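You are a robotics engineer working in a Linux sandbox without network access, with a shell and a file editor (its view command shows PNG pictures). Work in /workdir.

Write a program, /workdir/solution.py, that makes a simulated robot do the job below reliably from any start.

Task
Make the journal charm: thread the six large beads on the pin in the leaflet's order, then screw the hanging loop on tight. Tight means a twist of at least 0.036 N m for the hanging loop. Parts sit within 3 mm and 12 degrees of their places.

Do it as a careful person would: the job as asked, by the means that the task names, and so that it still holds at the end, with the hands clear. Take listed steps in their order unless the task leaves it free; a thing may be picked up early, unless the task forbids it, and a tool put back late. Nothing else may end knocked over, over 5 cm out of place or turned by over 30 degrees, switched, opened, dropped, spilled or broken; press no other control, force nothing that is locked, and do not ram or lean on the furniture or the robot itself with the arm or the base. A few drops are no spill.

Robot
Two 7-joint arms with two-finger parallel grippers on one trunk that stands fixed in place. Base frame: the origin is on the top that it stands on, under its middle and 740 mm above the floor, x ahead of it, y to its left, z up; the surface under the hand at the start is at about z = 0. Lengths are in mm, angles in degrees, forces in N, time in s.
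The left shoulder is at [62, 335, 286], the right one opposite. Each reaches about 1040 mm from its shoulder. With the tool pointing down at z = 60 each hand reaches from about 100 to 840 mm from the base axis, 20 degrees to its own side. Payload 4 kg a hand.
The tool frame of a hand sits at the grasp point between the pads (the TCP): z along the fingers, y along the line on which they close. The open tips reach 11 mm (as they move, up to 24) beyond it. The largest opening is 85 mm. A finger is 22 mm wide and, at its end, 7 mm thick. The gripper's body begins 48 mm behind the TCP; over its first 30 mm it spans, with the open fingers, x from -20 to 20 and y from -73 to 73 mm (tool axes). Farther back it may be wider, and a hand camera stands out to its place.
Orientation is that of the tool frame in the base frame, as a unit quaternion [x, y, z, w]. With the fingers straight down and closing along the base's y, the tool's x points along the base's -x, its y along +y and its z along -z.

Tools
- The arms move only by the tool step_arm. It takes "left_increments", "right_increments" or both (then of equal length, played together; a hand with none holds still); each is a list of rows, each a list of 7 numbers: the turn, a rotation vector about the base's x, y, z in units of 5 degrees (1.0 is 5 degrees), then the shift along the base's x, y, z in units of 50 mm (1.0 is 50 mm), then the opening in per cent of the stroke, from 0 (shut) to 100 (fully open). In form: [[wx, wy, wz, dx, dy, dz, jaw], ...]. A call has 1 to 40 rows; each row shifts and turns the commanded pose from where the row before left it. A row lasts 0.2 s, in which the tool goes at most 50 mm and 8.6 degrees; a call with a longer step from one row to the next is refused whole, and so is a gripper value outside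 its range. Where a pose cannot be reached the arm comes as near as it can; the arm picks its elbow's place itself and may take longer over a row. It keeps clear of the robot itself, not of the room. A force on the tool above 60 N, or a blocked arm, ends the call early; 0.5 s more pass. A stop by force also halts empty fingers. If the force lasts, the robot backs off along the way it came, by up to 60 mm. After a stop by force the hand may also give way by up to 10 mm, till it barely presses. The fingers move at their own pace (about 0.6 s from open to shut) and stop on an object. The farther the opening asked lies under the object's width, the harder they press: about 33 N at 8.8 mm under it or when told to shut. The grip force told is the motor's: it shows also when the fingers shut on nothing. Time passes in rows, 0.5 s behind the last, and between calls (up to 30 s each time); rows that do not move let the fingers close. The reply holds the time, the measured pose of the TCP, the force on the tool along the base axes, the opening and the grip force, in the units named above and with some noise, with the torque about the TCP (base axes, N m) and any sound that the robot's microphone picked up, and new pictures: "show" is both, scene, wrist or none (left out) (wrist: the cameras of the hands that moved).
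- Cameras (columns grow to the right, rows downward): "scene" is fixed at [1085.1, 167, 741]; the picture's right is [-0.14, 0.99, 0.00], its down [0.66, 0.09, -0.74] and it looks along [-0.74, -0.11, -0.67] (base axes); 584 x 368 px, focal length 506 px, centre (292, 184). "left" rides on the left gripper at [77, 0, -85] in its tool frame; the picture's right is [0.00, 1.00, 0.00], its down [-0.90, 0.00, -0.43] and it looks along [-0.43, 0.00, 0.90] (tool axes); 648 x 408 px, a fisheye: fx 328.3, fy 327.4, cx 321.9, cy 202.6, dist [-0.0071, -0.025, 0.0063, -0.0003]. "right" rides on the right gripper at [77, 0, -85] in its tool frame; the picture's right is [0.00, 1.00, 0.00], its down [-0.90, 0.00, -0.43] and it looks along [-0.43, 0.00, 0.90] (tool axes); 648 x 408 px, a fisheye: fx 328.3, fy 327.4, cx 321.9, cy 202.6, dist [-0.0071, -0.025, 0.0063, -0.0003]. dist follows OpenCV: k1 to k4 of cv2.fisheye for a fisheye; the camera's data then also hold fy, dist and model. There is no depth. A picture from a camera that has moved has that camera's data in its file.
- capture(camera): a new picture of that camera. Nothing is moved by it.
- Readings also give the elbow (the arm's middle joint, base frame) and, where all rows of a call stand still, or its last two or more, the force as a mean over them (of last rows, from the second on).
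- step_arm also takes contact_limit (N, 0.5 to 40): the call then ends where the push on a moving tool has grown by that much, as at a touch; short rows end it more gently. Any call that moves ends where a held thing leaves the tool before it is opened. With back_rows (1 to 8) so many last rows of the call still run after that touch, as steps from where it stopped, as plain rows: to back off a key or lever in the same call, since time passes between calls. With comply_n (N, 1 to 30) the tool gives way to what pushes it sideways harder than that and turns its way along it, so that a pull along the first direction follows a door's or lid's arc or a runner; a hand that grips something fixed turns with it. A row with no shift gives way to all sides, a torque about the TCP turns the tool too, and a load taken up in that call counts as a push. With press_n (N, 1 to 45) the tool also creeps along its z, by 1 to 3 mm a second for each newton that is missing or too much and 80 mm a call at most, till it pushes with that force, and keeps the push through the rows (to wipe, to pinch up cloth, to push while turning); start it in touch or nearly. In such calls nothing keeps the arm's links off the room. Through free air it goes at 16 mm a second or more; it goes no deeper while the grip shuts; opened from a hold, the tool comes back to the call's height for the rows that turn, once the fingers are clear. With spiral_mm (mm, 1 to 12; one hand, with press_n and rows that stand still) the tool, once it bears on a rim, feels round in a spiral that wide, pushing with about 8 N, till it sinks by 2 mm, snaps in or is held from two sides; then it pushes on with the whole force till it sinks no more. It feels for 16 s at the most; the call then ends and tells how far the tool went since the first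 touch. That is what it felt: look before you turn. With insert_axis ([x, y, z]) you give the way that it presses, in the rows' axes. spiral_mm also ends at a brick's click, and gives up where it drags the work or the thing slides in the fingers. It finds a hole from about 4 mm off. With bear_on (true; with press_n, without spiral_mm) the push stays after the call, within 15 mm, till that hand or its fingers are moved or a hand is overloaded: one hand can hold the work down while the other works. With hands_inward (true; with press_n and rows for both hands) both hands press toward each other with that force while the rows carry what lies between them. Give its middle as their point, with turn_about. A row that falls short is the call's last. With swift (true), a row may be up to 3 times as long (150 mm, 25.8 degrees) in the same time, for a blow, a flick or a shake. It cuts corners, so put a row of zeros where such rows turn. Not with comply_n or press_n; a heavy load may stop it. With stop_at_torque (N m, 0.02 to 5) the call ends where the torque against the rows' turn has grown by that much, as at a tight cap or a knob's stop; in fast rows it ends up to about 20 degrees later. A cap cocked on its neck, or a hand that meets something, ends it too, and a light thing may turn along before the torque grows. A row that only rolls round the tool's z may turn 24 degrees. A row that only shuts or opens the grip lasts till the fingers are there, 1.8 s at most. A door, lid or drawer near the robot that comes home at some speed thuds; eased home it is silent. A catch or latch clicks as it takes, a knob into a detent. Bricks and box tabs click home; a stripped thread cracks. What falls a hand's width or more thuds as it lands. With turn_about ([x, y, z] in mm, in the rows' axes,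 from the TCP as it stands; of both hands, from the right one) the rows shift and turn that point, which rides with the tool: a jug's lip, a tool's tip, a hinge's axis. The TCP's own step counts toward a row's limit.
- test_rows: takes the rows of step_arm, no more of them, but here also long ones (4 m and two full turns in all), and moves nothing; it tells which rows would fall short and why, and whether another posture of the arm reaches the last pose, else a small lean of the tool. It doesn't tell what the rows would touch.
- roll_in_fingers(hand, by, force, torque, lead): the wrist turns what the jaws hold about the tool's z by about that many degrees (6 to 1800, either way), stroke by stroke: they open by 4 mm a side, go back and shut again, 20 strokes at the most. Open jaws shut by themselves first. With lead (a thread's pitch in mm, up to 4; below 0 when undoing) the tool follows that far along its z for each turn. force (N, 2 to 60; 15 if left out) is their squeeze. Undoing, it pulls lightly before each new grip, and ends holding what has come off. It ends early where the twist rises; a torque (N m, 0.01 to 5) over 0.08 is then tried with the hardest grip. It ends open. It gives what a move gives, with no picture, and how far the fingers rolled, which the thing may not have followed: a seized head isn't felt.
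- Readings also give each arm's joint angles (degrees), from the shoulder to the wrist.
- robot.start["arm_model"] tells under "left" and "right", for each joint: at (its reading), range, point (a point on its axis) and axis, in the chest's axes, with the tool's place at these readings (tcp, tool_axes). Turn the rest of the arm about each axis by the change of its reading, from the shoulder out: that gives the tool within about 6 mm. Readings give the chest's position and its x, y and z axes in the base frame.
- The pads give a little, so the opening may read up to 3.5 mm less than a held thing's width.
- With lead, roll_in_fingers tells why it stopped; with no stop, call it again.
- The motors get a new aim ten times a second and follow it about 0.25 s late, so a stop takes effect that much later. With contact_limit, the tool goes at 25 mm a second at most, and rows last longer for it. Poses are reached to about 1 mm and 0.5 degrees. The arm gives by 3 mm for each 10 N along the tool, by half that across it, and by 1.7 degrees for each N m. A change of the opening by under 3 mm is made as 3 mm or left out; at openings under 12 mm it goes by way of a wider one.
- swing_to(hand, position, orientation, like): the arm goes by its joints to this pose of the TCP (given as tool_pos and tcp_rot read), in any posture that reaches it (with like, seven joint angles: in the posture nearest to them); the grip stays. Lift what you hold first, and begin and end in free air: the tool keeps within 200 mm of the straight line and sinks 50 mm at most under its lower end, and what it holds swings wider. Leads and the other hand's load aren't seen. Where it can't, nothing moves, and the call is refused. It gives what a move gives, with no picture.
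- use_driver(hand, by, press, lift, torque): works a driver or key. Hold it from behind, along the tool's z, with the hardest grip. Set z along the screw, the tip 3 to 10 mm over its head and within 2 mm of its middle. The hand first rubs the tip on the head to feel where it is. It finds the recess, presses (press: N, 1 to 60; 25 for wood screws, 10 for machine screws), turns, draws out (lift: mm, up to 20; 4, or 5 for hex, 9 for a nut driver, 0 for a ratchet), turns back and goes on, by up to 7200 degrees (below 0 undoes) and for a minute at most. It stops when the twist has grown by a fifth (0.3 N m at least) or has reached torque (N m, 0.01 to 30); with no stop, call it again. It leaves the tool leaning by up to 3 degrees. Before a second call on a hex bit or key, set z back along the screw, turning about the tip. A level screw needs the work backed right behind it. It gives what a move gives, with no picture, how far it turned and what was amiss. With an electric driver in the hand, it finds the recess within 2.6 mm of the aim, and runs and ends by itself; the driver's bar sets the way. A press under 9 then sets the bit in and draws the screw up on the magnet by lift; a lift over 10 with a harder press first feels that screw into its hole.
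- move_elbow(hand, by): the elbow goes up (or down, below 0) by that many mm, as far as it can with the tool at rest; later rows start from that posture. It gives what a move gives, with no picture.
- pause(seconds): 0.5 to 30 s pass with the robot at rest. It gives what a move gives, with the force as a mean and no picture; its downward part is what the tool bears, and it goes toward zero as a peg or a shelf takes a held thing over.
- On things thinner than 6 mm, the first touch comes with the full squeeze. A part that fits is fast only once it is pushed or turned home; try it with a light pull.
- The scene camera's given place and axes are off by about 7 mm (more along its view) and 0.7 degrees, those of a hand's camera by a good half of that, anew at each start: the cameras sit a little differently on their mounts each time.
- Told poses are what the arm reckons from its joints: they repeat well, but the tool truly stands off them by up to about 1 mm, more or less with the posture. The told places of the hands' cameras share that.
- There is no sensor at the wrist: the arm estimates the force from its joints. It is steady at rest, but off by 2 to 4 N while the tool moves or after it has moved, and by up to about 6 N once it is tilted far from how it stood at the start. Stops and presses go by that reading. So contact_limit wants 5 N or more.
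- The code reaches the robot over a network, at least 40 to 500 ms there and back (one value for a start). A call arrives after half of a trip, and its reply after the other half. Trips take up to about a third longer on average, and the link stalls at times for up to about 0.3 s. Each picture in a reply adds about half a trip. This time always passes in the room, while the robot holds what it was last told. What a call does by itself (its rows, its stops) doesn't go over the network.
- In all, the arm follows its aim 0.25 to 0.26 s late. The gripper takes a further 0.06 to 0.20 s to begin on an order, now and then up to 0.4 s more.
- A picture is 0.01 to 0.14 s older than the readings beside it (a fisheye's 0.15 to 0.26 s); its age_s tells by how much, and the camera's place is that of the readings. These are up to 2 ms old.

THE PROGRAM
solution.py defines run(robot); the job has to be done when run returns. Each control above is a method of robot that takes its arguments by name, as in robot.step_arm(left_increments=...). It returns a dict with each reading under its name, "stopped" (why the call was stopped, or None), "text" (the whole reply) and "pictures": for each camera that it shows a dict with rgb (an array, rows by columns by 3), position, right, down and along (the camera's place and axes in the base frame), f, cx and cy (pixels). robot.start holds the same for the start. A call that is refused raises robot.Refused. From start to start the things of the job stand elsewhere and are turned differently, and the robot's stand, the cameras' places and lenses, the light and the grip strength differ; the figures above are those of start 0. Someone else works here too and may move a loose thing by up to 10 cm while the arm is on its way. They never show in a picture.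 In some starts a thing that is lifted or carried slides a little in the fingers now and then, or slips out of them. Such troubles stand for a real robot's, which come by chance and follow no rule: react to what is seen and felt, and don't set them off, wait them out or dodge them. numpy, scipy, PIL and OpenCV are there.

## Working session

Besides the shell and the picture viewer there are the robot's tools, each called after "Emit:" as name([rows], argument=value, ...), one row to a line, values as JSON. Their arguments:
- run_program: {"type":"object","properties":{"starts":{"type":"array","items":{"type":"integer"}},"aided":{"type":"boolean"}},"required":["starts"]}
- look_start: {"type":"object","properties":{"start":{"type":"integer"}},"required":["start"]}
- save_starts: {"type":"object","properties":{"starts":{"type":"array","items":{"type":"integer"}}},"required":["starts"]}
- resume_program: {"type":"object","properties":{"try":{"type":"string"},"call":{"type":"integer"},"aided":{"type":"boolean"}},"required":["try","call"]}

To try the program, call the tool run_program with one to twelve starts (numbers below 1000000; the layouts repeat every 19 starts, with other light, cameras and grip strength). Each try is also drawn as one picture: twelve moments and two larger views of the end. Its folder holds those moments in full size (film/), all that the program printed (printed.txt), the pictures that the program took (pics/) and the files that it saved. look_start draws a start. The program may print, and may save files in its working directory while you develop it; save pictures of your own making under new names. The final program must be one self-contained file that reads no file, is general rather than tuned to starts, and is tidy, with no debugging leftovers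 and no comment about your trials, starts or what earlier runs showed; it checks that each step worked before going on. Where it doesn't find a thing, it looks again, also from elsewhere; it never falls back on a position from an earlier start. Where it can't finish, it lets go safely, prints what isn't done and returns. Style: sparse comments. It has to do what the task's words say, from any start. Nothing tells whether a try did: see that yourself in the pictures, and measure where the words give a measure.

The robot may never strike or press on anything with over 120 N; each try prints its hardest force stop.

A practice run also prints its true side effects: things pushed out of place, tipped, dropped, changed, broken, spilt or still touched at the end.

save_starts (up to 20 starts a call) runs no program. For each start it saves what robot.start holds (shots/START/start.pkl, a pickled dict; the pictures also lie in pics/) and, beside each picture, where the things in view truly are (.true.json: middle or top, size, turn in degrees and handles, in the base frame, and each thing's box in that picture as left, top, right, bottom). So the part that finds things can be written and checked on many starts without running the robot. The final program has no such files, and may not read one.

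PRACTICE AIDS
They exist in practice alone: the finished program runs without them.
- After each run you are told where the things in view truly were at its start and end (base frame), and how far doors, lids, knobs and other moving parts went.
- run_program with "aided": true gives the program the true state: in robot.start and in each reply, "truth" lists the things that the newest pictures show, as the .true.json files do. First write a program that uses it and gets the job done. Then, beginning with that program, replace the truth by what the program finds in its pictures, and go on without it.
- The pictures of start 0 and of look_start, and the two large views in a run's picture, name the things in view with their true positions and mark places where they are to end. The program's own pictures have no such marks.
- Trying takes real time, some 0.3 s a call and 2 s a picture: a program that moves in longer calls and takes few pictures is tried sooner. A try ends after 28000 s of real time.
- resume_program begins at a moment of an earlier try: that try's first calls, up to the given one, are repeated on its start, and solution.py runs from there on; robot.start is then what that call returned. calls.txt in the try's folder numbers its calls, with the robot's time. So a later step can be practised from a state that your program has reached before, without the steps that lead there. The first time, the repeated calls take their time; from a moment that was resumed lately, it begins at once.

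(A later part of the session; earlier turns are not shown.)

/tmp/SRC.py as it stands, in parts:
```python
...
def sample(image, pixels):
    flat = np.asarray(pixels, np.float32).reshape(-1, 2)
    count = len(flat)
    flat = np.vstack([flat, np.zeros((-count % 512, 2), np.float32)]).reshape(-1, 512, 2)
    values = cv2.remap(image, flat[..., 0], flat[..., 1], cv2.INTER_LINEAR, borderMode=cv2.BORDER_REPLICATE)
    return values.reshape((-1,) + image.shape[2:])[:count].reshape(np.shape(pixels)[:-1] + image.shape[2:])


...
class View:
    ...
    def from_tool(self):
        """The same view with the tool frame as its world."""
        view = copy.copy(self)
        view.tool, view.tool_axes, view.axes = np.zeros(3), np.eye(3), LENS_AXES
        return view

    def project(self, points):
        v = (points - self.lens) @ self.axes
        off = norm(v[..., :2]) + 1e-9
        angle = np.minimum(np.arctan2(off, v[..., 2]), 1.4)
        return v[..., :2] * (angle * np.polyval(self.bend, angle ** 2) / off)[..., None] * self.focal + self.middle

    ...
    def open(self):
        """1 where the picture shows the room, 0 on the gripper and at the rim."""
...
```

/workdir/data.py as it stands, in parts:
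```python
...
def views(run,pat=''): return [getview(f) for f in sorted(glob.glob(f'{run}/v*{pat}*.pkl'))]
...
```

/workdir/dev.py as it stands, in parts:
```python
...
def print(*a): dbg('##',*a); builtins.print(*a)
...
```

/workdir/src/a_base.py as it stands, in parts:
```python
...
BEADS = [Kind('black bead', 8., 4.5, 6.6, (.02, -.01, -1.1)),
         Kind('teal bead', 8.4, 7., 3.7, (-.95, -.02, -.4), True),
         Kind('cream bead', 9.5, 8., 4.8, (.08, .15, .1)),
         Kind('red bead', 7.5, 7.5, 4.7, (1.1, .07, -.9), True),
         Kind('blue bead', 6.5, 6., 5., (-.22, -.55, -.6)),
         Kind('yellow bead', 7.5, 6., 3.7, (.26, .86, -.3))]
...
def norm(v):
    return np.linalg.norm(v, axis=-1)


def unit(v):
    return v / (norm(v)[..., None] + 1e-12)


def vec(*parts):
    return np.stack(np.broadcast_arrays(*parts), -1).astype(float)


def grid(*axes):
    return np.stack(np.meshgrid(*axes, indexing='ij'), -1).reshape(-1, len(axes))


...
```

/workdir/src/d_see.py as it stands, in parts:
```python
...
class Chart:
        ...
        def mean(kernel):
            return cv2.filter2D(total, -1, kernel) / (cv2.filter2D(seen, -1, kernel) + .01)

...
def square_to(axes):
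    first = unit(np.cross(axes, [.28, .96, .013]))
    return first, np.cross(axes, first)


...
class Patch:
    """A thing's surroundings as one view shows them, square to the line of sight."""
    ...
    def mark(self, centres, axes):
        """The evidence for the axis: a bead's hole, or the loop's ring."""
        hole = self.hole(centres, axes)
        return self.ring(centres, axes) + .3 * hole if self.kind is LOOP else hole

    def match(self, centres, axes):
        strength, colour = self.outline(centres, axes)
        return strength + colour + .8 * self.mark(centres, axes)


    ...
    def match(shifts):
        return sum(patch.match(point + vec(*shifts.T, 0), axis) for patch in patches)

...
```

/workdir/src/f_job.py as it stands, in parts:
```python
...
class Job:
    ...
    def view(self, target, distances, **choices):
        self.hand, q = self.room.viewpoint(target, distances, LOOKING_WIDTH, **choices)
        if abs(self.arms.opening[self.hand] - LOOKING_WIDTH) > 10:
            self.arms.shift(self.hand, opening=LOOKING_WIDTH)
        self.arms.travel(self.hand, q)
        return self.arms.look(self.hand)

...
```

Emit:
run_program(starts=[29,30,31,32,33,34,35,36,37], aided=true)

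```text
start 29: the program ran to its end; ended at 620 s after 215 calls; force stops 0; side effects: none; picture: runs/015_start29/film.png
truly, at the start (base frame, mm): large black bead middle [472.0, 137.0, 5.0], turned -47.0 degrees; large teal bead middle [517.0, 153.0, 13.0], turned 33.0 degrees; large cream bead middle [566.0, 29.0, 8.0], turned -50.0 degrees; large red bead middle [559.0, -14.0, 8.0], turned -27.0 degrees; large blue bead middle [523.0, -119.0, 6.0], turned -169.0 degrees; large yellow bead middle [361.0, -75.0, 6.0], turned -171.0 degrees; hanging loop middle [709.0, -97.0, 6.0], turned -142.0 degrees; leaflet middle [468.0, -297.0, 133.0], turned 177.0 degrees; charm pin middle [500.0, 45.0, 67.0], turned 180.0 degrees; small teal bead middle [370.0, 20.0, 11.0], turned 180.0 degrees; cork coaster middle [335.0, 45.0, 3.0], turned 180.0 degrees; cork coaster middle [597.0, 160.0, 3.0], turned 177.0 degrees
truly, at the end (base frame, mm): large black bead middle [500.0, 45.0, 46.0], turned -49.0 degrees; large teal bead middle [500.0, 45.0, 57.0], turned 18.0 degrees; large cream bead middle [500.0, 45.0, 72.0], turned -59.0 degrees; large red bead middle [500.0, 45.0, 88.0], turned -26.0 degrees; large blue bead middle [500.0, 45.0, 101.0], turned -160.0 degrees; large yellow bead middle [500.0, 45.0, 113.0], turned -160.0 degrees; hanging loop middle [500.0, 45.0, 130.0], turned -159.0 degrees
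order: black bead, teal bead, cream bead, red bead, blue bead, yellow bead
black bead is on the pin
teal bead is on the pin
cream bead is on the pin
red bead is on the pin
blue bead is on the pin
yellow bead is on the pin
  the hanging loop has moved
hanging loop is on the pin
hanging loop is tight
robot time 620 cpu 15

start 30: the program ran to its end; ended at 619 s after 202 calls; force stops 0; side effects: none; picture: runs/015_start30/film.png
truly, at the start (base frame, mm): large black bead middle [330.0, -94.0, 5.0], turned 92.0 degrees; large teal bead middle [276.0, 83.0, 13.0], turned 42.0 degrees; large cream bead middle [241.0, 49.0, 14.0], turned -159.0 degrees; large red bead middle [463.0, -15.0, 8.0], turned 83.0 degrees; large blue bead middle [569.0, 163.0, 6.0], turned 39.0 degrees; large yellow bead middle [522.0, -133.0, 6.0], turned -11.0 degrees; hanging loop middle [784.0, 85.0, 6.0], turned -146.0 degrees; leaflet middle [544.0, -313.0, 133.0], turned 172.0 degrees; charm pin middle [500.0, 45.0, 67.0], turned 180.0 degrees; small teal bead middle [322.0, 28.0, 11.0], turned 166.0 degrees; small red bead middle [625.0, 75.0, 11.0], turned 180.0 degrees; cork coaster middle [294.0, 60.0, 3.0], turned 166.0 degrees; cork coaster middle [665.0, 45.0, 3.0], turned 180.0 degrees
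truly, at the end (base frame, mm): large black bead middle [500.0, 45.0, 46.0], turned 114.0 degrees; large teal bead middle [500.0, 45.0, 57.0], turned 65.0 degrees; large cream bead middle [500.0, 45.0, 72.0], turned -132.0 degrees; large red bead middle [500.0, 45.0, 88.0], turned 95.0 degrees; large blue bead middle [500.0, 45.0, 101.0], turned 26.0 degrees; large yellow bead middle [500.0, 45.0, 113.0], turned -5.0 degrees; hanging loop middle [500.0, 45.0, 130.0], turned -71.0 degrees
order: black bead, teal bead, cream bead, red bead, blue bead, yellow bead
black bead is on the pin
teal bead is on the pin
cream bead is on the pin
red bead is on the pin
blue bead is on the pin
yellow bead is on the pin
hanging loop is on the pin
hanging loop is tight
robot time 619 cpu 14

start 31: the program ran to its end; ended at 790 s after 254 calls; force stops 0; side effects: none; picture: runs/015_start31/film.png
truly, at the start (base frame, mm): large black bead middle [122.0, 80.0, 5.0], turned -81.0 degrees; large teal bead middle [373.0, -24.0, 7.0], turned -95.0 degrees; large cream bead middle [273.0, -137.0, 8.0], turned -167.0 degrees; large red bead middle [286.0, 155.0, 8.0], turned 61.0 degrees; large blue bead middle [135.0, 188.0, 6.0], turned 167.0 degrees; large yellow bead middle [125.0, 124.0, 6.0], turned 21.0 degrees; hanging loop middle [407.0, 278.0, 6.0], turned -22.0 degrees; leaflet middle [515.0, 22.0, 133.0], turned -95.0 degrees; small teal bead middle [230.0, 20.0, 11.0], turned -90.0 degrees; thread spool middle [600.0, 680.0, 22.0], turned -90.0 degrees; cork coaster middle [205.0, -15.0, 3.0], turned -90.0 degrees; charm pin middle [205.0, 150.0, 67.0], turned -90.0 degrees; small red bead middle [175.0, 275.0, 11.0], turned -90.0 degrees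; cork coaster middle [205.0, 315.0, 3.0], turned -90.0 degrees
truly, at the end (base frame, mm): large black bead middle [205.0, 150.0, 46.0], turned -86.0 degrees; large teal bead middle [205.0, 150.0, 57.0], turned -70.0 degrees; large cream bead middle [205.0, 150.0, 72.0], turned -143.0 degrees; large red bead middle [205.0, 150.0, 88.0], turned 64.0 degrees; large blue bead middle [205.0, 150.0, 101.0], turned 156.0 degrees; large yellow bead middle [205.0, 150.0, 113.0], turned 6.0 degrees; hanging loop middle [205.0, 150.0, 130.0], turned -73.0 degrees
order: black bead, teal bead, cream bead, red bead, blue bead, yellow bead
black bead is on the pin
teal bead is on the pin
cream bead is on the pin
red bead is on the pin
blue bead is on the pin
yellow bead is on the pin
hanging loop is on the pin
hanging loop is tight
robot time 790 cpu 20

start 32: the program ran to its end; ended at 607 s after 211 calls; force stops 0; side effects: none; picture: runs/015_start32/film.png
truly, at the start (base frame, mm): large black bead middle [367.0, -46.0, 5.0], turned -129.0 degrees; large teal bead middle [542.0, -125.0, 7.0], turned 168.0 degrees; large cream bead middle [492.0, -86.0, 8.0], turned -147.0 degrees; large red bead middle [576.0, 226.0, 14.0], turned -116.0 degrees; large blue bead middle [461.0, -2.0, 6.0], turned -84.0 degrees; large yellow bead middle [437.0, -72.0, 6.0], turned 113.0 degrees; hanging loop middle [546.0, 10.0, 6.0], turned -113.0 degrees; leaflet middle [565.0, -268.0, 133.0], turned -179.0 degrees; charm pin middle [450.0, 95.0, 67.0], turned 180.0 degrees; small red bead middle [559.0, 191.0, 11.0], turned 175.0 degrees; small teal bead middle [320.0, 70.0, 11.0], turned -180.0 degrees; cork coaster middle [285.0, 95.0, 3.0],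 turned -180.0 degrees; cork coaster middle [597.0, 158.0, 3.0], turned 175.0 degrees
truly, at the end (base frame, mm): large black bead middle [450.0, 95.0, 46.0], turned -109.0 degrees; large teal bead middle [450.0, 95.0, 57.0], turned -171.0 degrees; large cream bead middle [450.0, 95.0, 72.0], turned -128.0 degrees; large red bead middle [450.0, 95.0, 88.0], turned -133.0 degrees; large blue bead middle [450.0, 95.0, 101.0], turned -66.0 degrees; large yellow bead middle [450.0, 95.0, 113.0], turned 125.0 degrees; hanging loop middle [450.0, 95.0, 130.0], turned 23.0 degrees
order: black bead, teal bead, cream bead, red bead, blue bead, yellow bead
black bead is on the pin
teal bead is on the pin
cream bead is on the pin
red bead is on the pin
blue bead is on the pin
yellow bead is on the pin
hanging loop is on the pin
hanging loop is tight
robot time 607 cpu 13

start 33: the program ran to its end; ended at 738 s after 234 calls; force stops 0; side effects: none; picture: runs/015_start33/film.png
truly, at the start (base frame, mm): large black bead middle [363.0, -98.0, 5.0], turned -91.0 degrees; large teal bead middle [109.0, 176.0, 7.0], turned 110.0 degrees; large cream bead middle [365.0, -21.0, 8.0], turned -35.0 degrees; large red bead middle [251.0, 262.0, 14.0], turned 135.0 degrees; large blue bead middle [206.0, 92.0, 6.0], turned -155.0 degrees; large yellow bead middle [154.0, 320.0, 6.0], turned -17.0 degrees; hanging loop middle [252.0, 112.0, 12.0], turned -20.0 degrees; leaflet middle [532.0, 145.0, 133.0], turned -86.0 degrees; small teal bead middle [280.0, -80.0, 11.0], turned -90.0 degrees; cork coaster middle [255.0, -115.0, 3.0], turned -90.0 degrees; cork coaster middle [260.0, 193.0, 3.0], turned -95.0 degrees; charm pin middle [255.0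, 50.0, 67.0], turned -90.0 degrees; small red bead middle [227.0, 156.0, 11.0], turned -95.0 degrees; thread spool middle [650.0, 580.0, 22.0], turned -90.0 degrees
truly, at the end (base frame, mm): large black bead middle [255.0, 50.0, 46.0], turned -93.0 degrees; large teal bead middle [255.0, 50.0, 57.0], turned 85.0 degrees; large cream bead middle [255.0, 50.0, 72.0], turned -11.0 degrees; large red bead middle [255.0, 50.0, 88.0], turned 125.0 degrees; large blue bead middle [255.0, 50.0, 101.0], turned -161.0 degrees; large yellow bead middle [255.0, 50.0, 113.0], turned 49.0 degrees; hanging loop middle [255.0, 50.0, 130.0], turned -101.0 degrees
order: black bead, teal bead, cream bead, red bead, blue bead, yellow bead
black bead is on the pin
teal bead is on the pin
cream bead is on the pin
red bead is on the pin
blue bead is on the pin
yellow bead is on the pin
hanging loop is on the pin
hanging loop is tight
robot time 738 cpu 16

start 34: the program ran to its end; ended at 616 s after 208 calls; force stops 0; side effects: none; picture: runs/015_start34/film.png
truly, at the start (base frame, mm): large black bead middle [281.0, 97.0, 11.0], turned 101.0 degrees; large teal bead middle [635.0, 49.0, 13.0], turned 22.0 degrees; large cream bead middle [560.0, -30.0, 8.0], turned 14.0 degrees; large red bead middle [368.0, -67.0, 8.0], turned -145.0 degrees; large blue bead middle [608.0, -49.0, 6.0], turned 131.0 degrees; large yellow bead middle [776.0, 89.0, 6.0], turned -75.0 degrees; hanging loop middle [676.0, 185.0, 12.0], turned 172.0 degrees; leaflet middle [626.0, -245.0, 133.0], turned -167.0 degrees; charm pin middle [500.0, 45.0, 67.0], turned 180.0 degrees; small red bead middle [606.0, 143.0, 11.0], turned 171.0 degrees; small teal bead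 middle [371.0, 64.0, 11.0], turned 163.0 degrees; cork coaster middle [345.0, 98.0, 3.0], turned 163.0 degrees; cork coaster middle [641.0, 107.0, 3.0], turned 171.0 degrees
truly, at the end (base frame, mm): large black bead middle [500.0, 45.0, 46.0], turned 117.0 degrees; large teal bead middle [500.0, 45.0, 57.0], turned 21.0 degrees; large cream bead middle [500.0, 45.0, 72.0], turned 17.0 degrees; large red bead middle [500.0, 45.0, 88.0], turned -118.0 degrees; large blue bead middle [500.0, 45.0, 101.0], turned 130.0 degrees; large yellow bead middle [500.0, 45.0, 113.0], turned 137.0 degrees; hanging loop middle [500.0, 45.0, 130.0], turned -39.0 degrees
order: black bead, teal bead, cream bead, red bead, blue bead, yellow bead
black bead is on the pin
teal bead is on the pin
cream bead is on the pin
red bead is on the pin
blue bead is on the pin
yellow bead is on the pin
hanging loop is on the pin
hanging loop is tight
robot time 616 cpu 13

start 35: the program ran to its end; ended at 735 s after 258 calls; force stops 0; side effects: none; picture: runs/015_start35/film.png
truly, at the start (base frame, mm): large black bead middle [95.0, -147.0, 5.0], turned -137.0 degrees; large teal bead middle [201.0, 2.0, 8.0], turned -14.0 degrees; large cream bead middle [160.0, 16.0, 8.0], turned 159.0 degrees; large red bead middle [350.0, -12.0, 8.0], turned 61.0 degrees; large blue bead middle [290.0, -51.0, 6.0], turned -19.0 degrees; large yellow bead middle [180.0, -35.0, 6.0], turned 134.0 degrees; hanging loop middle [445.0, 44.0, 6.0], turned -61.0 degrees; leaflet middle [635.0, 27.0, 133.0], turned -87.0 degrees; cork coaster middle [255.0, 165.0, 3.0], turned -90.0 degrees; small teal bead middle [280.0, -130.0, 11.0], turned -90.0 degrees; small red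 bead middle [225.0, 125.0, 11.0], turned -90.0 degrees; charm pin middle [255.0, 0.0, 67.0], turned -90.0 degrees; cork coaster middle [255.0, -165.0, 3.0], turned -90.0 degrees
truly, at the end (base frame, mm): large black bead middle [255.0, 0.0, 46.0], turned -109.0 degrees; large teal bead middle [255.0, 0.0, 57.0], turned -41.0 degrees; large cream bead middle [255.0, 0.0, 72.0], turned 152.0 degrees; large red bead middle [255.0, 0.0, 88.0], turned 72.0 degrees; large blue bead middle [255.0, 0.0, 101.0], turned -15.0 degrees; large yellow bead middle [255.0, 0.0, 113.0], turned 123.0 degrees; hanging loop middle [255.0, 0.0, 130.0], turned -68.0 degrees
order: black bead, teal bead, cream bead, red bead, blue bead, yellow bead
black bead is on the pin
teal bead is on the pin
cream bead is on the pin
red bead is on the pin
blue bead is on the pin
yellow bead is on the pin
hanging loop is on the pin
hanging loop is tight
robot time 735 cpu 18

start 36: the program ran to its end; ended at 682 s after 211 calls; force stops 0; side effects: none; picture: runs/015_start36/film.png
truly, at the start (base frame, mm): large black bead middle [222.0, 181.0, 5.0], turned 95.0 degrees; large teal bead middle [469.0, -92.0, 7.0], turned 123.0 degrees; large cream bead middle [349.0, -92.0, 14.0], turned -177.0 degrees; large red bead middle [485.0, -24.0, 8.0], turned 56.0 degrees; large blue bead middle [361.0, 213.0, 6.0], turned 129.0 degrees; large yellow bead middle [493.0, 140.0, 6.0], turned -93.0 degrees; hanging loop middle [569.0, -122.0, 6.0], turned 15.0 degrees; leaflet middle [536.0, -311.0, 133.0], turned -173.0 degrees; small teal bead middle [346.0, -35.0, 11.0], turned -165.0 degrees; charm pin middle [500.0, 45.0, 67.0], turned 180.0 degrees; cork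 coaster middle [305.0, -20.0, 3.0], turned -165.0 degrees; small red bead middle [625.0, 75.0, 11.0], turned 180.0 degrees; cork coaster middle [665.0, 45.0, 3.0], turned 180.0 degrees
truly, at the end (base frame, mm): large black bead middle [500.0, 45.0, 46.0], turned 62.0 degrees; large teal bead middle [500.0, 45.0, 57.0], turned 135.0 degrees; large cream bead middle [500.0, 45.0, 72.0], turned -175.0 degrees; large red bead middle [500.0, 45.0, 88.0], turned 56.0 degrees; large blue bead middle [500.0, 45.0, 101.0], turned 111.0 degrees; large yellow bead middle [500.0, 45.0, 113.0], turned -107.0 degrees; hanging loop middle [500.0, 45.0, 130.0], turned 18.0 degrees
order: black bead, teal bead, cream bead, red bead, blue bead, yellow bead
black bead is on the pin
teal bead is on the pin
cream bead is on the pin
red bead is on the pin
blue bead is on the pin
yellow bead is on the pin
hanging loop is on the pin
hanging loop is tight
robot time 682 cpu 13

start 37: the program ran to its end; ended at 664 s after 222 calls; force stops 0; side effects: none; picture: runs/015_start37/film.png
truly, at the start (base frame, mm): large black bead middle [262.0, -51.0, 5.0], turned 14.0 degrees; large teal bead middle [300.0, 171.0, 13.0], turned 161.0 degrees; large cream bead middle [387.0, 168.0, 8.0], turned 144.0 degrees; large red bead middle [690.0, 181.0, 8.0], turned 67.0 degrees; large blue bead middle [230.0, 166.0, 12.0], turned -155.0 degrees; large yellow bead middle [377.0, -70.0, 6.0], turned 13.0 degrees; hanging loop middle [289.0, -9.0, 6.0], turned 79.0 degrees; leaflet middle [509.0, -206.0, 133.0], turned -179.0 degrees; charm pin middle [400.0, 45.0, 67.0], turned 180.0 degrees; small red bead middle [525.0, 75.0, 11.0], turned 180.0 degrees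; small teal bead middle [269.0, 135.0, 11.0], turned -165.0 degrees; cork coaster middle [565.0, 45.0, 3.0], turned 180.0 degrees; cork coaster middle [228.0, 150.0, 3.0], turned -165.0 degrees
truly, at the end (base frame, mm): large black bead middle [400.0, 45.0, 46.0], turned 33.0 degrees; large teal bead middle [400.0, 45.0, 57.0], turned 142.0 degrees; large cream bead middle [400.0, 45.0, 72.0], turned 131.0 degrees; large red bead middle [400.0, 45.0, 88.0], turned 35.0 degrees; large blue bead middle [400.0, 45.0, 101.0], turned 171.0 degrees; large yellow bead middle [400.0, 45.0, 113.0], turned 26.0 degrees; hanging loop middle [400.0, 45.0, 130.0], turned 22.0 degrees
order: black bead, teal bead, cream bead, red bead, blue bead, yellow bead
black bead is on the pin
  the teal bead has moved
teal bead is on the pin
cream bead is on the pin
red bead is on the pin
blue bead is on the pin
yellow bead is on the pin
hanging loop is on the pin
hanging loop is tight
robot time 664 cpu 15
```

```bash
cd /workdir; cat > summ.py <<'EOF'
import sys,re,glob
import numpy as np
for d in sys.argv[1:]:
    L=open(d+'/log.txt').read().splitlines()
    print('==',d)
    for l in L:
        if 'STOP' in l and 'twist' not in l or 'SOUND' in l or '##  ' in l or 'stopped' in l or 'put down' in l or 'Trace' in l: print(l[:200])
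        m=re.search(r'grip cost ([\d.inf]+)',l)
        if m and float(m.group(1))>14: print(l[:200])
        m=re.search(r'(inspect|above) .*ERR \[(.*?)\] ang (\d+)',l)
        if m:
            e=np.array(m.group(2).split(),float)
            if np.linalg.norm(e)>2.2 or int(m.group(3))>7: print(l[:200])
        m=re.search(r'aim .*ERR \[(.*?)\] held \[(.*?)\] axis \[(.*?)\] TRUE \[(.*?)\] \[(.*?)\]',l)
        if m:
            e,h,a,th,ta=[np.array(g.split(),float) for g in m.groups()]
            dd=h-th; dd-=ta*(dd@ta)
            if np.linalg.norm(e)>1.3 or np.linalg.norm(dd)>1.7 or abs(a@ta)<.99: print(l[:200])
    r=[float(l.split()[2]) for l in L if ' roll ' in l]; print('   rolled',r,sum(r))
EOF
python summ.py runs/014* runs/015*
```

```text
== runs/014_start20
   rolled [450.0, 450.0, 450.0, 450.0, 391.0, 2.0] 2193.0
== runs/014_start21
 194.0 aim [500.9  44. ] ERR [ 0.9 -1. ] held [ 0.53  0.   18.2 ] axis [ 0.  0. -1.] TRUE [ 0.97  0.78 18.9 ] [-0. -0. -1.] w 16.4 f 21
 447.9 aim [501.36  43.88] ERR [ 1.36 -1.12] held [-6.01  0.   19.6 ] axis [1. 0. 0.] TRUE [-5.5   0.14 18.38] [1. 0. 0.] w 12.1 f 22
   rolled [450.0, 450.0, 450.0, 450.0, 378.0, 2.0] 2180.0
== runs/014_start22
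   rolled [450.0, 450.0, 450.0, 450.0, 377.0, 2.0] 2179.0
== runs/014_start23
 138.5 ##   the teal bead has moved
   rolled [450.0, 450.0, 450.0, 450.0, 378.0, 2.0] 2180.0
== runs/014_start24
 179.7 aim [203.9 100. ] ERR [-1.1 -0. ] held [-0.01  0.   17.87] axis [ 0.  0. -1.] TRUE [-0.05 -0.47 17.5 ] [ 0.05 -0.32 -0.95] w 16.5 f 16
 184.2   STOP stopped in row 9 (right hand): the force on the tool changed by as much as was asked; the commanded pose now lies on the row's line, as far 
 188.6   STOP stopped in row 10 (right hand): the force on the tool changed by as much as was asked; the commanded pose now lies on the row's line, as far
 193.0   STOP stopped in row 9 (right hand): the force on the tool changed by as much as was asked; the commanded pose now lies on the row's line, as far 
 197.2   STOP stopped in row 9 (right hand): the force on the tool changed by as much as was asked; the commanded pose now lies on the row's line, as far 
 202.7   STOP stopped in row 15 (right hand): the force on the tool changed by as much as was asked; the commanded pose now lies on the row's line, as far
 427.1 aim [203.59 100.82] ERR [-1.41  0.82] held [-6.08  0.   19.7 ] axis [ 1. -0.  0.] TRUE [-5.8   0.4  18.62] [1. 0. 0.] w 12.1 f 20
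   rolled [450.0, 450.0, 450.0, 450.0, 375.0, 2.0] 2177.0
== runs/014_start25
 200.7 aim [255.6 -51. ] ERR [ 0.6 -1. ] held [-0.14  0.   18.6 ] axis [-0.12 -0.17 -0.98] TRUE [ 0.69  0.02 17.8 ] [ 0.1  -0.22 -0.97] w 16.5 f 19
 206.8   STOP stopped in row 17 (left hand): the force on the tool changed by as much as was asked; the commanded pose now lies on the row's line, as far 
 383.6 grip cost 23.7 left [ 7.49  0.   20.79] [ 0.87 -0.   -0.5 ] pitch -30 tilt 60 26.0 False
   rolled [450.0, 450.0, 450.0, 450.0, 371.0, 2.0] 2173.0
== runs/014_start26
 184.1 ##   the cream bead has moved
 351.4 grip cost 17.9 left [-6.   0.  19.5] [1. 0. 0.] pitch 0 tilt 90 26.0 False
   rolled [450.0, 450.0, 450.0, 450.0, 371.0, 2.0] 2173.0
== runs/014_start27
 168.9 ##   the teal bead was missed
 341.1 aim [254.53   0.05] ERR [-0.47  0.05] held [ 0.42  0.   20.13] axis [ 0.  0. -1.] TRUE [ 2.32 -0.6  19.1 ] [-0.  0. -1.] w 12.9 f 22
 406.4 grip cost 32.4 right [ 7.49  0.   20.79] [ 0.87  0.   -0.5 ] pitch -30 tilt 60 26.0 False
 438.6 put down [175.2  75.2  88.4]
   rolled [450.0, 450.0, 450.0, 450.0, 371.0, 2.0] 2173.0
== runs/014_start28
 111.5 above [525.61 -39.42   4.5 ] 0.0 ERR [ 1.61  1.58 -0.5 ] ang 0 true axis [0. 0. 1.]
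 210.7 aim [501.3  45.5] ERR [1.3 0.5] held [-0.05  0.   17.6 ] axis [ 0.  0. -1.] TRUE [ 0.67  1.13 17.6 ] [-0. -0. -1.] w 18.4 f 19
 252.2 aim [501.07  45.77] ERR [1.07 0.77] held [-0.21  0.   18.  ] axis [ 0.  0. -1.] TRUE [ 0.58  1.23 17.5 ] [-0.  0. -1.] w 14.8 f 18
   rolled [450.0, 450.0, 450.0, 450.0, 391.0, 2.0] 2193.0
== runs/015_start29
 319.5 grip cost 21.0 right [-6.   0.  19.5] [1. 0. 0.] pitch 0 tilt 90 26.0 False
 333.8 ##   the hanging loop has moved
 342.6 inspect [657.41 -93.8    6.  ] [-0.92 -0.39  0.  ] 0.0 ERR [9.36 5.61 0.  ] ang 3 true axis [0.9  0.44 0.  ]
 342.6 grip cost 24.5 left [ 7.49  0.   20.79] [ 0.87  0.   -0.5 ] pitch -30 tilt 60 26.0 False
 355.5 above [658.31 -94.25   6.  ] 0.0 ERR [10.26  5.16  0.  ] ang 3 true axis [0.9  0.44 0.  ]
   rolled [450.0, 450.0, 450.0, 450.0, 391.0, 2.0] 2193.0
== runs/015_start30
 335.4 grip cost 22.2 left [ 7.49  0.   20.79] [ 0.87  0.   -0.5 ] pitch -30 tilt 60 26.0 False
   rolled [450.0, 450.0, 450.0, 450.0, 391.0, 2.0] 2193.0
== runs/015_start31
 454.6 grip cost 33.2 left [ 6.   0.  19.5] [ 1. -0.  0.] pitch 0 tilt 90 26.0 False
 493.8 put down [299.6 100.1  86.1]
 496.3 grip cost 14.5 left [-6.   0.  19.5] [ 1. -0.  0.] pitch 0 tilt 90 26.0 False
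   rolled [450.0, 450.0, 450.0, 450.0, 378.0, 2.0] 2180.0
== runs/015_start32
 164.5 aim [450.1  95. ] ERR [0.1 0. ] held [ 0.33  0.   17.87] axis [ 0.  0. -1.] TRUE [ 0.73 -0.22 17.3 ] [ 0.27  0.06 -0.96] w 16.5 f 17
 168.8   STOP stopped in row 9 (left hand): the force on the tool changed by as much as was asked; the commanded pose now lies on the row's line, as far a
 174.1   STOP stopped in row 15 (left hand): the force on the tool changed by as much as was asked; the commanded pose now lies on the row's line, as far 
 322.9 grip cost 15.3 right [-6.   0.  19.5] [1. 0. 0.] pitch 0 tilt 90 26.0 False
   rolled [450.0, 450.0, 450.0, 450.0, 398.0, 2.0] 2200.0
== runs/015_start33
 359.5 grip cost 18.6 right [ 7.08  0.   20.36] [-0.26  0.   -0.97] pitch -15 tilt -15 29.0 False
 409.6 grip cost 35.1 right [ 6.   0.  19.5] [-1.  0.  0.] pitch 0 tilt -90 26.0 False
 433.0 put down [349.2  24.8  85.9]
 435.7 grip cost 15.6 left [-6.   0.  19.5] [1. 0. 0.] pitch 0 tilt 90 26.0 False
   rolled [450.0, 450.0, 450.0, 450.0, 391.0, 3.0] 2194.0
== runs/015_start34
   rolled [450.0, 450.0, 450.0, 450.0, 377.0, 2.0] 2179.0
== runs/015_start35
 185.0 inspect [200.75   0.84   8.13] [-0.77  0.    0.64] 0.0 ERR [-0.25 -1.16  0.13] ang 55 true axis [-0.17 -0.7   0.69]
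 185.0 grip cost 39.8 right [ 3.    0.   22.82] [ 0.77 -0.   -0.64] pitch 0 tilt 50 30.8 False
 195.4 above [199.93   2.87   8.13] 0.0 ERR [-1.07  0.87  0.13] ang 55 true axis [-0.17 -0.7   0.69]
 212.1 put down [350.   49.8  86. ]
 231.6 inspect [356.14  51.32   8.11] [-0.68  0.23  0.7 ] 0.0 ERR [-0.86  0.32  0.11] ang 50 true axis [-0.43 -0.57  0.69]
 237.0 above [356.66  50.42   8.11] 0.0 ERR [-0.34 -0.58  0.11] ang 50 true axis [-0.43 -0.57  0.69]
 253.2 aim [254.6  -0.7] ERR [-0.4 -0.7] held [ 0.2   0.   17.36] axis [ 0.71  0.   -0.7 ] TRUE [-0.11 -0.66 16.88] [ 0.72 -0.11 -0.68] w 16.3 f 19
 354.3 inspect [287.72 -50.99   6.  ] [0. 0. 1.] 0.0 ERR [-2.28  0.01  0.  ] ang 0 true axis [0. 0. 1.]
 428.0 grip cost 15.3 left [-6.   0.  19.5] [ 1. -0.  0.] pitch 0 tilt 90 26.0 False
   rolled [450.0, 450.0, 450.0, 450.0, 391.0, 2.0] 2193.0
== runs/015_start36
   rolled [450.0, 450.0, 450.0, 450.0, 391.0, 2.0] 2193.0
== runs/015_start37
 164.1 ##   the teal bead has moved
 189.2 aim [399.9  44.9] ERR [-0.1 -0.1] held [ 0.32  0.   18.6 ] axis [ 0.  0. -1.] TRUE [-0.1   0.34 17.4 ] [ 0.14  0.22 -0.97] w 16.0 f 20
 195.4   STOP stopped in row 18 (right hand): the force on the tool changed by as much as was asked; the commanded pose now lies on the row's line, as far
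   rolled [450.0, 450.0, 450.0, 450.0, 397.0, 2.0] 2199.0
```

```bash
cd /workdir && cat mont.py; grep -h "aim" runs/01[345]*/log.txt | grep -v look | awk '{print}' | grep -E "w 1[56]\.[0-9]" | head -0; for d in runs/01[345]*; do echo -n "$d "; sed -n '/mount teal/,/teal bead is on/p' $d/log.txt | grep -E " aim " | tail -1 | sed 's/.*held/held/'; done; cat > tteal.py <<'EOF'
from data import *
ims=[]
for run in ['runs/014_start24','runs/014_start25','runs/015_start32','runs/015_start37','runs/013_start19','runs/014_start21']:
    for tag in ('teal_measure','teal_pick','teal_take_aim'):
        v=views(run,tag)[-1]
        c=np.array(v.truth['large teal bead']['centre'])
        p=Patch(v,BEADS[1],c); z=3.; span=np.arange(-36,36,1/z)*.4
        im=sample(v.rgb/v.camera.white.astype('f4'),v.project(c+vec(span,span[:,None])@(v.tool_axes[:,1],np.cross(p.sight,v.tool_axes[:,1]))))
        ims.append(np.ascontiguousarray((255*np.clip(im/255*1.3,0,1)**.7)[...,::-1]).astype(np.uint8))
        print(run,tag,v.truth['large teal bead']['yaw'],v.truth['large teal bead']['tilt'],np.degrees(np.arctan2(v.tool_axes[1,1],v.tool_axes[0,1])).round())
cv2.imwrite('pics/teal.png',np.vstack([np.hstack(ims[i::3]) for i in range(3)]))
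EOF
python tteal.py
```

```text
import sys,cv2,numpy as np
def mont(ims,out,cols=2,scale=1):
    ims=[cv2.imread(i) if isinstance(i,str) else i for i in ims]
    H=max(i.shape[0] for i in ims);W=max(i.shape[1] for i in ims)
    ims=[cv2.copyMakeBorder(i,0,H-i.shape[0],0,W-i.shape[1],cv2.BORDER_CONSTANT) for i in ims]
    while len(ims)%cols: ims.append(ims[0]*0)
    m=np.vstack([np.hstack(ims[i:i+cols]) for i in range(0,len(ims),cols)])
    if scale!=1: m=cv2.resize(m,None,fx=scale,fy=scale,interpolation=cv2.INTER_CUBIC if scale>1 else cv2.INTER_AREA)
    cv2.imwrite(out,m)
if __name__=='__main__':
    mont(sys.argv[4:],sys.argv[1],int(sys.argv[2]),float(sys.argv[3]))
runs/013_start19 held [ 0.25  0.   18.2 ] axis [ 0.  0. -1.] TRUE [ 0.39 -0.26 17.4 ] [-0.01 -0.01 -1.  ] w 16.8 f 18
runs/014_start20 held [ 0.75  0.   18.3 ] axis [ 0.  0. -1.] TRUE [ 0.95 -0.01 18.3 ] [-0. -0. -1.] w 16.8 f 16
runs/014_start21 held [ 0.53  0.   18.2 ] axis [ 0.  0. -1.] TRUE [ 0.97  0.78 18.9 ] [-0. -0. -1.] w 16.4 f 21
runs/014_start22 held [ 0.39  0.   18.5 ] axis [ 0.  0. -1.] TRUE [-0.4  -0.51 18.3 ] [ 0.01 -0.01 -1.  ] w 16.8 f 16
runs/014_start23 held [ 0.73  0.   18.83] axis [ 0.  0. -1.] TRUE [ 0.65 -1.2  18.  ] [ 0.01 -0.03 -1.  ] w 16.8 f 17
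runs/014_start24 held [-0.01  0.   17.87] axis [ 0.  0. -1.] TRUE [-0.05 -0.47 17.5 ] [ 0.05 -0.32 -0.95] w 16.5 f 16
runs/014_start25 held [-0.14  0.   18.6 ] axis [-0.12 -0.17 -0.98] TRUE [ 0.69  0.02 17.8 ] [ 0.1  -0.22 -0.97] w 16.5 f 19
runs/014_start26 held [ 0.02  0.   18.7 ] axis [ 0.  0. -1.] TRUE [-0.79 -0.36 18.4 ] [-0. -0. -1.] w 16.8 f 20
runs/014_start27 held [-0.02  0.   18.5 ] axis [ 0.  0. -1.] TRUE [-0.8  -0.55 18.4 ] [ 0.  0. -1.] w 16.7 f 23
runs/014_start28 held [-0.19  0.   18.4 ] axis [ 0.  0. -1.] TRUE [ 0.21  1.14 18.3 ] [-0.  0. -1.] w 16.7 f 19
runs/015_start29 held [ 0.47  0.   18.17] axis [ 0.  0. -1.] TRUE [ 0.3  -0.39 18.6 ] [ 0.01 -0.02 -1.  ] w 16.5 f 20
runs/015_start30 held [ 0.51  0.   18.5 ] axis [ 0.  0. -1.] TRUE [-0.05 -0.17 17.7 ] [-0.01 -0.02 -1.  ] w 16.4 f 18
runs/015_start31 held [-0.1  0.  18.3] axis [ 0.  0. -1.] TRUE [-0.89  0.72 18.31] [-0.  0. -1.] w 16.8 f 18
runs/015_start32 held [ 0.33  0.   17.87] axis [ 0.  0. -1.] TRUE [ 0.73 -0.22 17.3 ] [ 0.27  0.06 -0.96] w 16.5 f 17
runs/015_start33 held [-0.46  0.   18.37] axis [ 0.  0. -1.] TRUE [-0.61 -0.19 18.6 ] [-0.01 -0.01 -1.  ] w 16.7 f 18
runs/015_start34 held [-0.35  0.   18.7 ] axis [ 0.  0. -1.] TRUE [ 0.45 -0.3  18.1 ] [-0.  0. -1.] w 16.8 f 20
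runs/015_start35 held [ 0.2   0.   17.36] axis [ 0.71  0.   -0.7 ] TRUE [-0.11 -0.66 16.88] [ 0.72 -0.11 -0.68] w 16.3 f 19
runs/015_start36 held [ 0.08  0.   18.3 ] axis [ 0.  0. -1.] TRUE [-0.29 -0.44 18.5 ] [-0.02  0.03 -1.  ] w 16.8 f 17
runs/015_start37 held [ 0.32  0.   18.6 ] axis [ 0.  0. -1.] TRUE [-0.1   0.34 17.4 ] [ 0.14  0.22 -0.97] w 16.0 f 20
runs/014_start24 teal_measure 30.0 0 120.0
runs/014_start24 teal_pick 30.0 0 120.0
runs/014_start24 teal_take_aim 6.0 19 105.0
runs/014_start25 teal_measure 140.0 0 -105.0
runs/014_start25 teal_pick 140.0 0 -105.0
runs/014_start25 teal_take_aim 141.0 14 -105.0
runs/015_start32 teal_measure 168.0 0 -0.0
runs/015_start32 teal_pick 168.0 0 -0.0
runs/015_start32 teal_take_aim -178.0 16 15.0
runs/015_start37 teal_measure 161.0 0 38.0
runs/015_start37 teal_pick 161.0 0 38.0
runs/015_start37 teal_take_aim 137.0 15 15.0
runs/013_start19 teal_measure -166.0 0 -135.0
runs/013_start19 teal_pick -166.0 0 -135.0
runs/013_start19 teal_take_aim 164.0 1 -165.0
runs/014_start21 teal_measure -123.0 0 90.0
runs/014_start21 teal_pick -123.0 0 90.0
runs/014_start21 teal_take_aim -108.0 0 105.0
```

View /workdir/pics/teal.png

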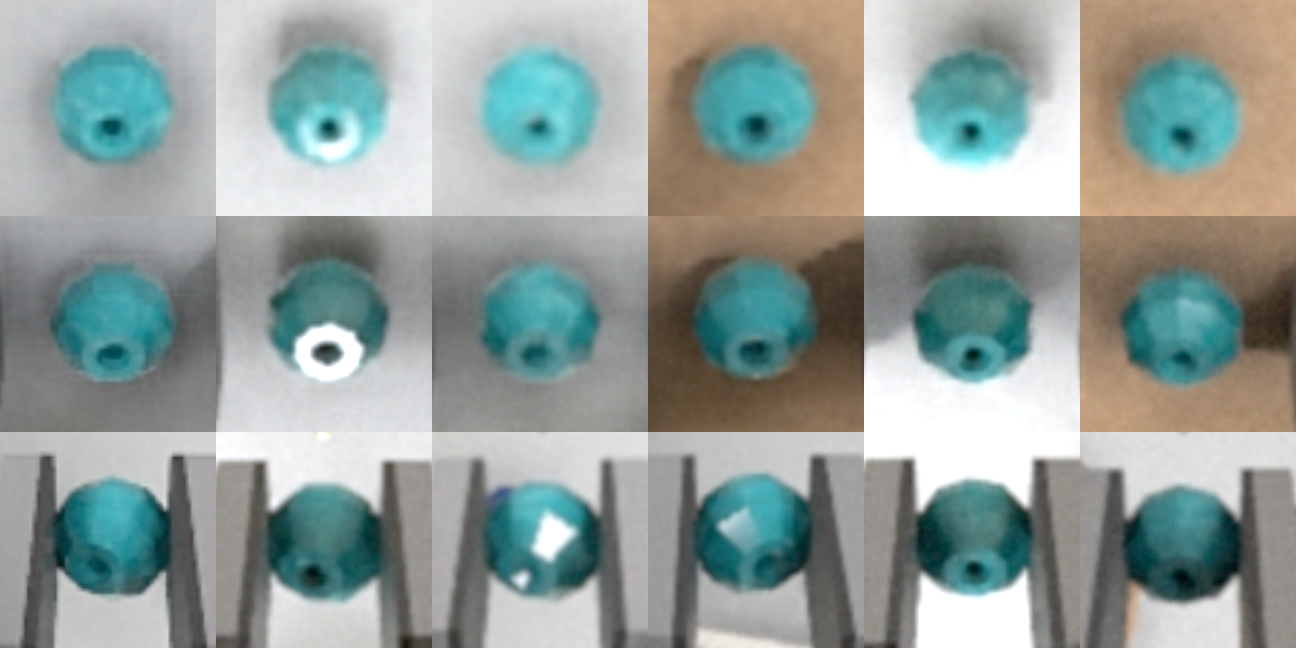

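```bash
cd /workdir && cat > thand.py <<'EOF'
from data import *
import re
def in_hand(views, kind, held, axis, pen):
    patches = [Patch(view.from_tool(), kind, held) for view in views]
    seen, level = unit(np.cross(patches[0].sight, [0, 1, 0])), unit(axis * [1, 0, 1])
    slide = seen + 4 * (seen @ level) * level
    across = np.array([slide / (slide @ seen), [0, 1, 0]])
    turns, best = np.array(square_to(axis)), np.zeros(4)
    for step, spans in ((1., (8, 1, 4)), (.35, (3, 2, 2)),(.15,(2,2,2))):
        shifts = best[:2] + step * grid(*[np.arange(-n, n + 1) for n in spans[:2]])
        leans = best[2:] + .2 * step * grid(*[np.arange(-spans[2], spans[2] + 1)] * 2)
        scores = sum(p.match(held + shifts @ across, unit(axis + leans @ turns)[:, None]) for p in patches)
        scores = scores / len(patches) - pen * norm(leans)[:, None] - .05 * norm(shifts)
        lean, shift = np.unravel_index(scores.argmax(), scores.shape)
        best = np.r_[shifts[shift], leans[lean]]
    centre, leaning = held + best[0] * across[0], unit(axis + best[2:] @ turns)
    plain = np.mean([patch.mark(centre + best[1] * across[1], leaning) for patch in patches])
    return centre,leaning,plain,best[1]
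for run in sorted(glob.glob('runs/01[345]*')):
    L=open(run+'/log.txt').read()
    out=[]
    for k in BEADS:
        n=k.name.split()[0]
        seg=L[L.index('mount '+k.name):L.index(k.name+' is on')]
        held=np.array(re.findall(r'picked w .* \[(.*)\]',seg)[-1].split(),float)
        ax=np.array(re.findall(r'grip cost \S+ \S+ \[.*?\] \[(.*?)\]',seg)[-1].split(),float); ax=unit(ax)
        V=views(run,n+'_take_aim')[-3:]
        t=V[-1].truth['large '+k.name]['tilt']
        o='%s T%2d'%(n[:3],min(t,180-t))
        for VV,pen in((V,.8),(V,.3)):
            c,l,p,y=in_hand(VV,k,held,ax,pen); d=np.degrees(l-ax)
            o+=' (%3.0f %3.0f %.1f)'%(d[0],d[1],p)
        out.append(o)
    print(run[-2:],'|'.join(out))
EOF
time python thand.py
```

```text
19 bla T 0 (  0   0 0.8) (  0   0 0.8)|tea T 1 (  0   0 0.8) ( -2   1 0.8)|cre T 1 (  0   0 0.8) (  0   0 0.8)|red T 0 (  0   0 0.8) ( -4  -1 0.8)|blu T 0 ( -4  -1 0.8) ( -6  -0 0.8)|yel T 0 (  0   0 0.8) (  0   0 0.8)
20 bla T 1 (  0   0 0.7) (  0   0 0.7)|tea T 0 (  0   0 0.8) ( -2   0 0.8)|cre T 1 (  0   0 0.8) (  0   0 0.8)|red T 0 (  0   0 0.8) (  0   0 0.8)|blu T 0 (  0   0 0.8) ( -3  -1 0.8)|yel T 0 (  0   0 0.8) (  0   0 0.8)
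21 bla T 0 (  0   0 0.7) (  0   0 0.7)|tea T 0 (  0   0 0.7) ( -5   2 0.7)|cre T 1 (  0   0 0.6) ( -1   3 0.6)|red T 0 (  0   0 0.7) (  0   0 0.7)|blu T 0 (  0   0 0.6) (  0   0 0.6)|yel T 0 (  0   0 0.8) (  0   0 0.8)
22 bla T 2 ( -0  -0 0.5) ( -0  -2 0.4)|tea T 1 ( -2   0 0.7) ( -2   1 0.6)|cre T 0 ( -1  -5 0.4) ( -1  -8 0.4)|red T 0 ( -0   0 0.5) ( -0   0 0.5)|blu T 0 (  0   0 0.6) ( -1   3 0.6)|yel T 0 (  0   0 0.4) (  1   4 0.5)
23 bla T 0 (  0   0 0.8) (  0   0 0.8)|tea T 2 (  0   0 0.8) (  0   0 0.8)|cre T 1 (  0   0 0.8) (  0   0 0.8)|red T 0 (  0   0 0.7) (  0   0 0.7)|blu T 0 (  0   0 0.7) (  0   0 0.7)|yel T 0 (  0   0 0.8) (  0   0 0.8)
24 bla T 1 (  0   0 0.6) (  0   0 0.6)|tea T19 ( -1 -10 0.6) ( -1 -13 0.6)|cre T 0 (  1  -2 0.6) (  1  -2 0.6)|red T 0 (  0   0 0.5) (  1   2 0.5)|blu T 0 (  0   0 0.6) ( -1   4 0.6)|yel T 0 ( -0   0 0.8) ( -0   0 0.8)
25 bla T 0 (  0   0 0.8) (  0   0 0.8)|tea T14 ( -2  -5 0.7) ( -6  -8 0.8)|cre T 1 (  0   0 0.7) (  0   0 0.7)|red T 0 (  0   0 0.8) (  0   0 0.8)|blu T 0 ( -2   0 0.8) ( -4   1 0.8)|yel T 0 (  0   0 0.8) (  0   0 0.8)
26 bla T 0 (  0   0 0.6) (  0   0 0.6)|tea T 0 (  0   0 0.8) ( -3   1 0.8)|cre T 1 (  0   0 0.7) (  0   0 0.7)|red T 0 (  0   0 0.7) (  0   0 0.7)|blu T 0 ( -0  -2 0.5) ( -2  -2 0.5)|yel T 0 ( -1  -3 0.4) ( -2  -8 0.4)
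27 bla T 0 (  0   0 0.6) (  0   0 0.6)|tea T 0 (  0   0 0.7) ( -2   1 0.7)|cre T 2 (  0   0 0.4) ( -1  -2 0.4)|red T 0 (  0   0 0.6) (  1  -2 0.6)|blu T 0 ( -5   2 0.8) ( -9   1 0.8)|yel T 0 (  0   0 0.8) (  0   0 0.8)
28 bla T 0 (  0   0 0.8) (-11   1 0.8)|tea T 0 (  0   0 0.8) (  0   0 0.8)|cre T 0 (  0   0 0.8) (  0   0 0.8)|red T 0 ( -3  -1 0.8) ( -6  -1 0.8)|blu T 0 (  0   0 0.2) ( -3   5 0.3)|yel T 0 (  0   0 0.4) (  0   0 0.4)
29 bla T 1 (  0   0 0.7) ( -2   0 0.7)|tea T 1 (  0   0 0.8) ( -4  -3 0.8)|cre T 0 (  0   0 0.6) (  0   2 0.6)|red T 0 (  0   0 0.7) (  0   0 0.7)|blu T 0 (  0   0 0.8) (  0   0 0.8)|yel T 0 (  0   0 0.6) (  0   0 0.6)
30 bla T 0 (  0   0 0.7) (  0   0 0.7)|tea T 1 (  0   0 0.8) ( -2   1 0.8)|cre T 0 (  0   0 0.6) (  2  -0 0.6)|red T 0 (  0   0 0.8) (  0   0 0.8)|blu T 0 ( -2   1 0.8) ( -6   0 0.7)|yel T 0 (  0   0 0.8) (  0   0 0.8)
31 bla T 1 (  0   0 0.7) ( -4  -1 0.8)|tea T 0 (  0   0 0.7) (  0   0 0.7)|cre T 0 (  0   0 0.5) (  1  -2 0.5)|red T 0 (  0   0 0.7) (  0   0 0.7)|blu T 0 (  0   0 0.7) ( -2  -1 0.7)|yel T 0 (  0   0 0.8) (  0   0 0.8)
32 bla T 0 (  0   0 0.8) (  0   0 0.8)|tea T16 ( -1  -4 0.5) ( -2  -5 0.5)|cre T 2 (  0   0 0.4) ( -0  -2 0.4)|red T 0 (  0   0 0.7) (  0   0 0.7)|blu T 0 (  0   0 0.7) (  0   0 0.7)|yel T 0 (  0   0 0.7) (  0   0 0.7)
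33 bla T 0 (  0   0 0.8) (  0   0 0.8)|tea T 1 (  0   0 0.7) ( -2  -1 0.7)|cre T 1 (  2   1 0.5) (  3   2 0.5)|red T 0 (  0   0 0.7) ( -2   0 0.7)|blu T 0 (  0   0 -0.0) ( -0  -2 -0.0)|yel T 0 (  0   0 0.8) (  0   0 0.8)
34 bla T 0 (  0   0 0.7) (  0   0 0.7)|tea T 0 (  0   0 0.8) (  0   0 0.8)|cre T 0 (  0   0 0.8) (  0   0 0.8)|red T 0 (  0   0 0.8) (  3  -1 0.8)|blu T 0 ( -4   1 0.8) ( -8   0 0.8)|yel T 0 ( -0   0 0.7) ( -0   0 0.7)
35 bla T 0 (  0   0 0.6) ( -3  -2 0.6)|tea T 6 (  4   1 0.5) (  7   9 0.5)|cre T 0 (  0   0 0.8) (  0   0 0.8)|red T 0 (  0   0 0.8) (  0   0 0.8)|blu T 0 (  0   0 0.8) (  0   0 0.8)|yel T 0 (  0   0 0.7) ( -1   2 0.7)
36 bla T 0 (  0   0 0.6) ( -1  -2 0.7)|tea T 2 (  0   0 0.6) ( -2   0 0.6)|cre T 1 ( -1   4 0.5) ( -1   4 0.5)|red T 0 (  0   0 0.5) (  0   0 0.5)|blu T 0 (  0   0 0.6) ( -1  -2 0.6)|yel T 0 (  0   0 0.3) (  0   0 0.3)
37 bla T 0 (  0   0 0.8) ( -8  -2 0.8)|tea T15 ( -4   6 0.5) ( -4   7 0.5)|cre T 0 (  1   3 0.6) (  2   4 0.6)|red T 0 (  0   0 0.8) (  0   0 0.8)|blu T 0 (  0   0 0.6) ( -2   1 0.6)|yel T 0 (  1   2 0.2) (  4   2 0.3)
real	0m44.980s
user	0m44.428s
sys	0m2.557s
```

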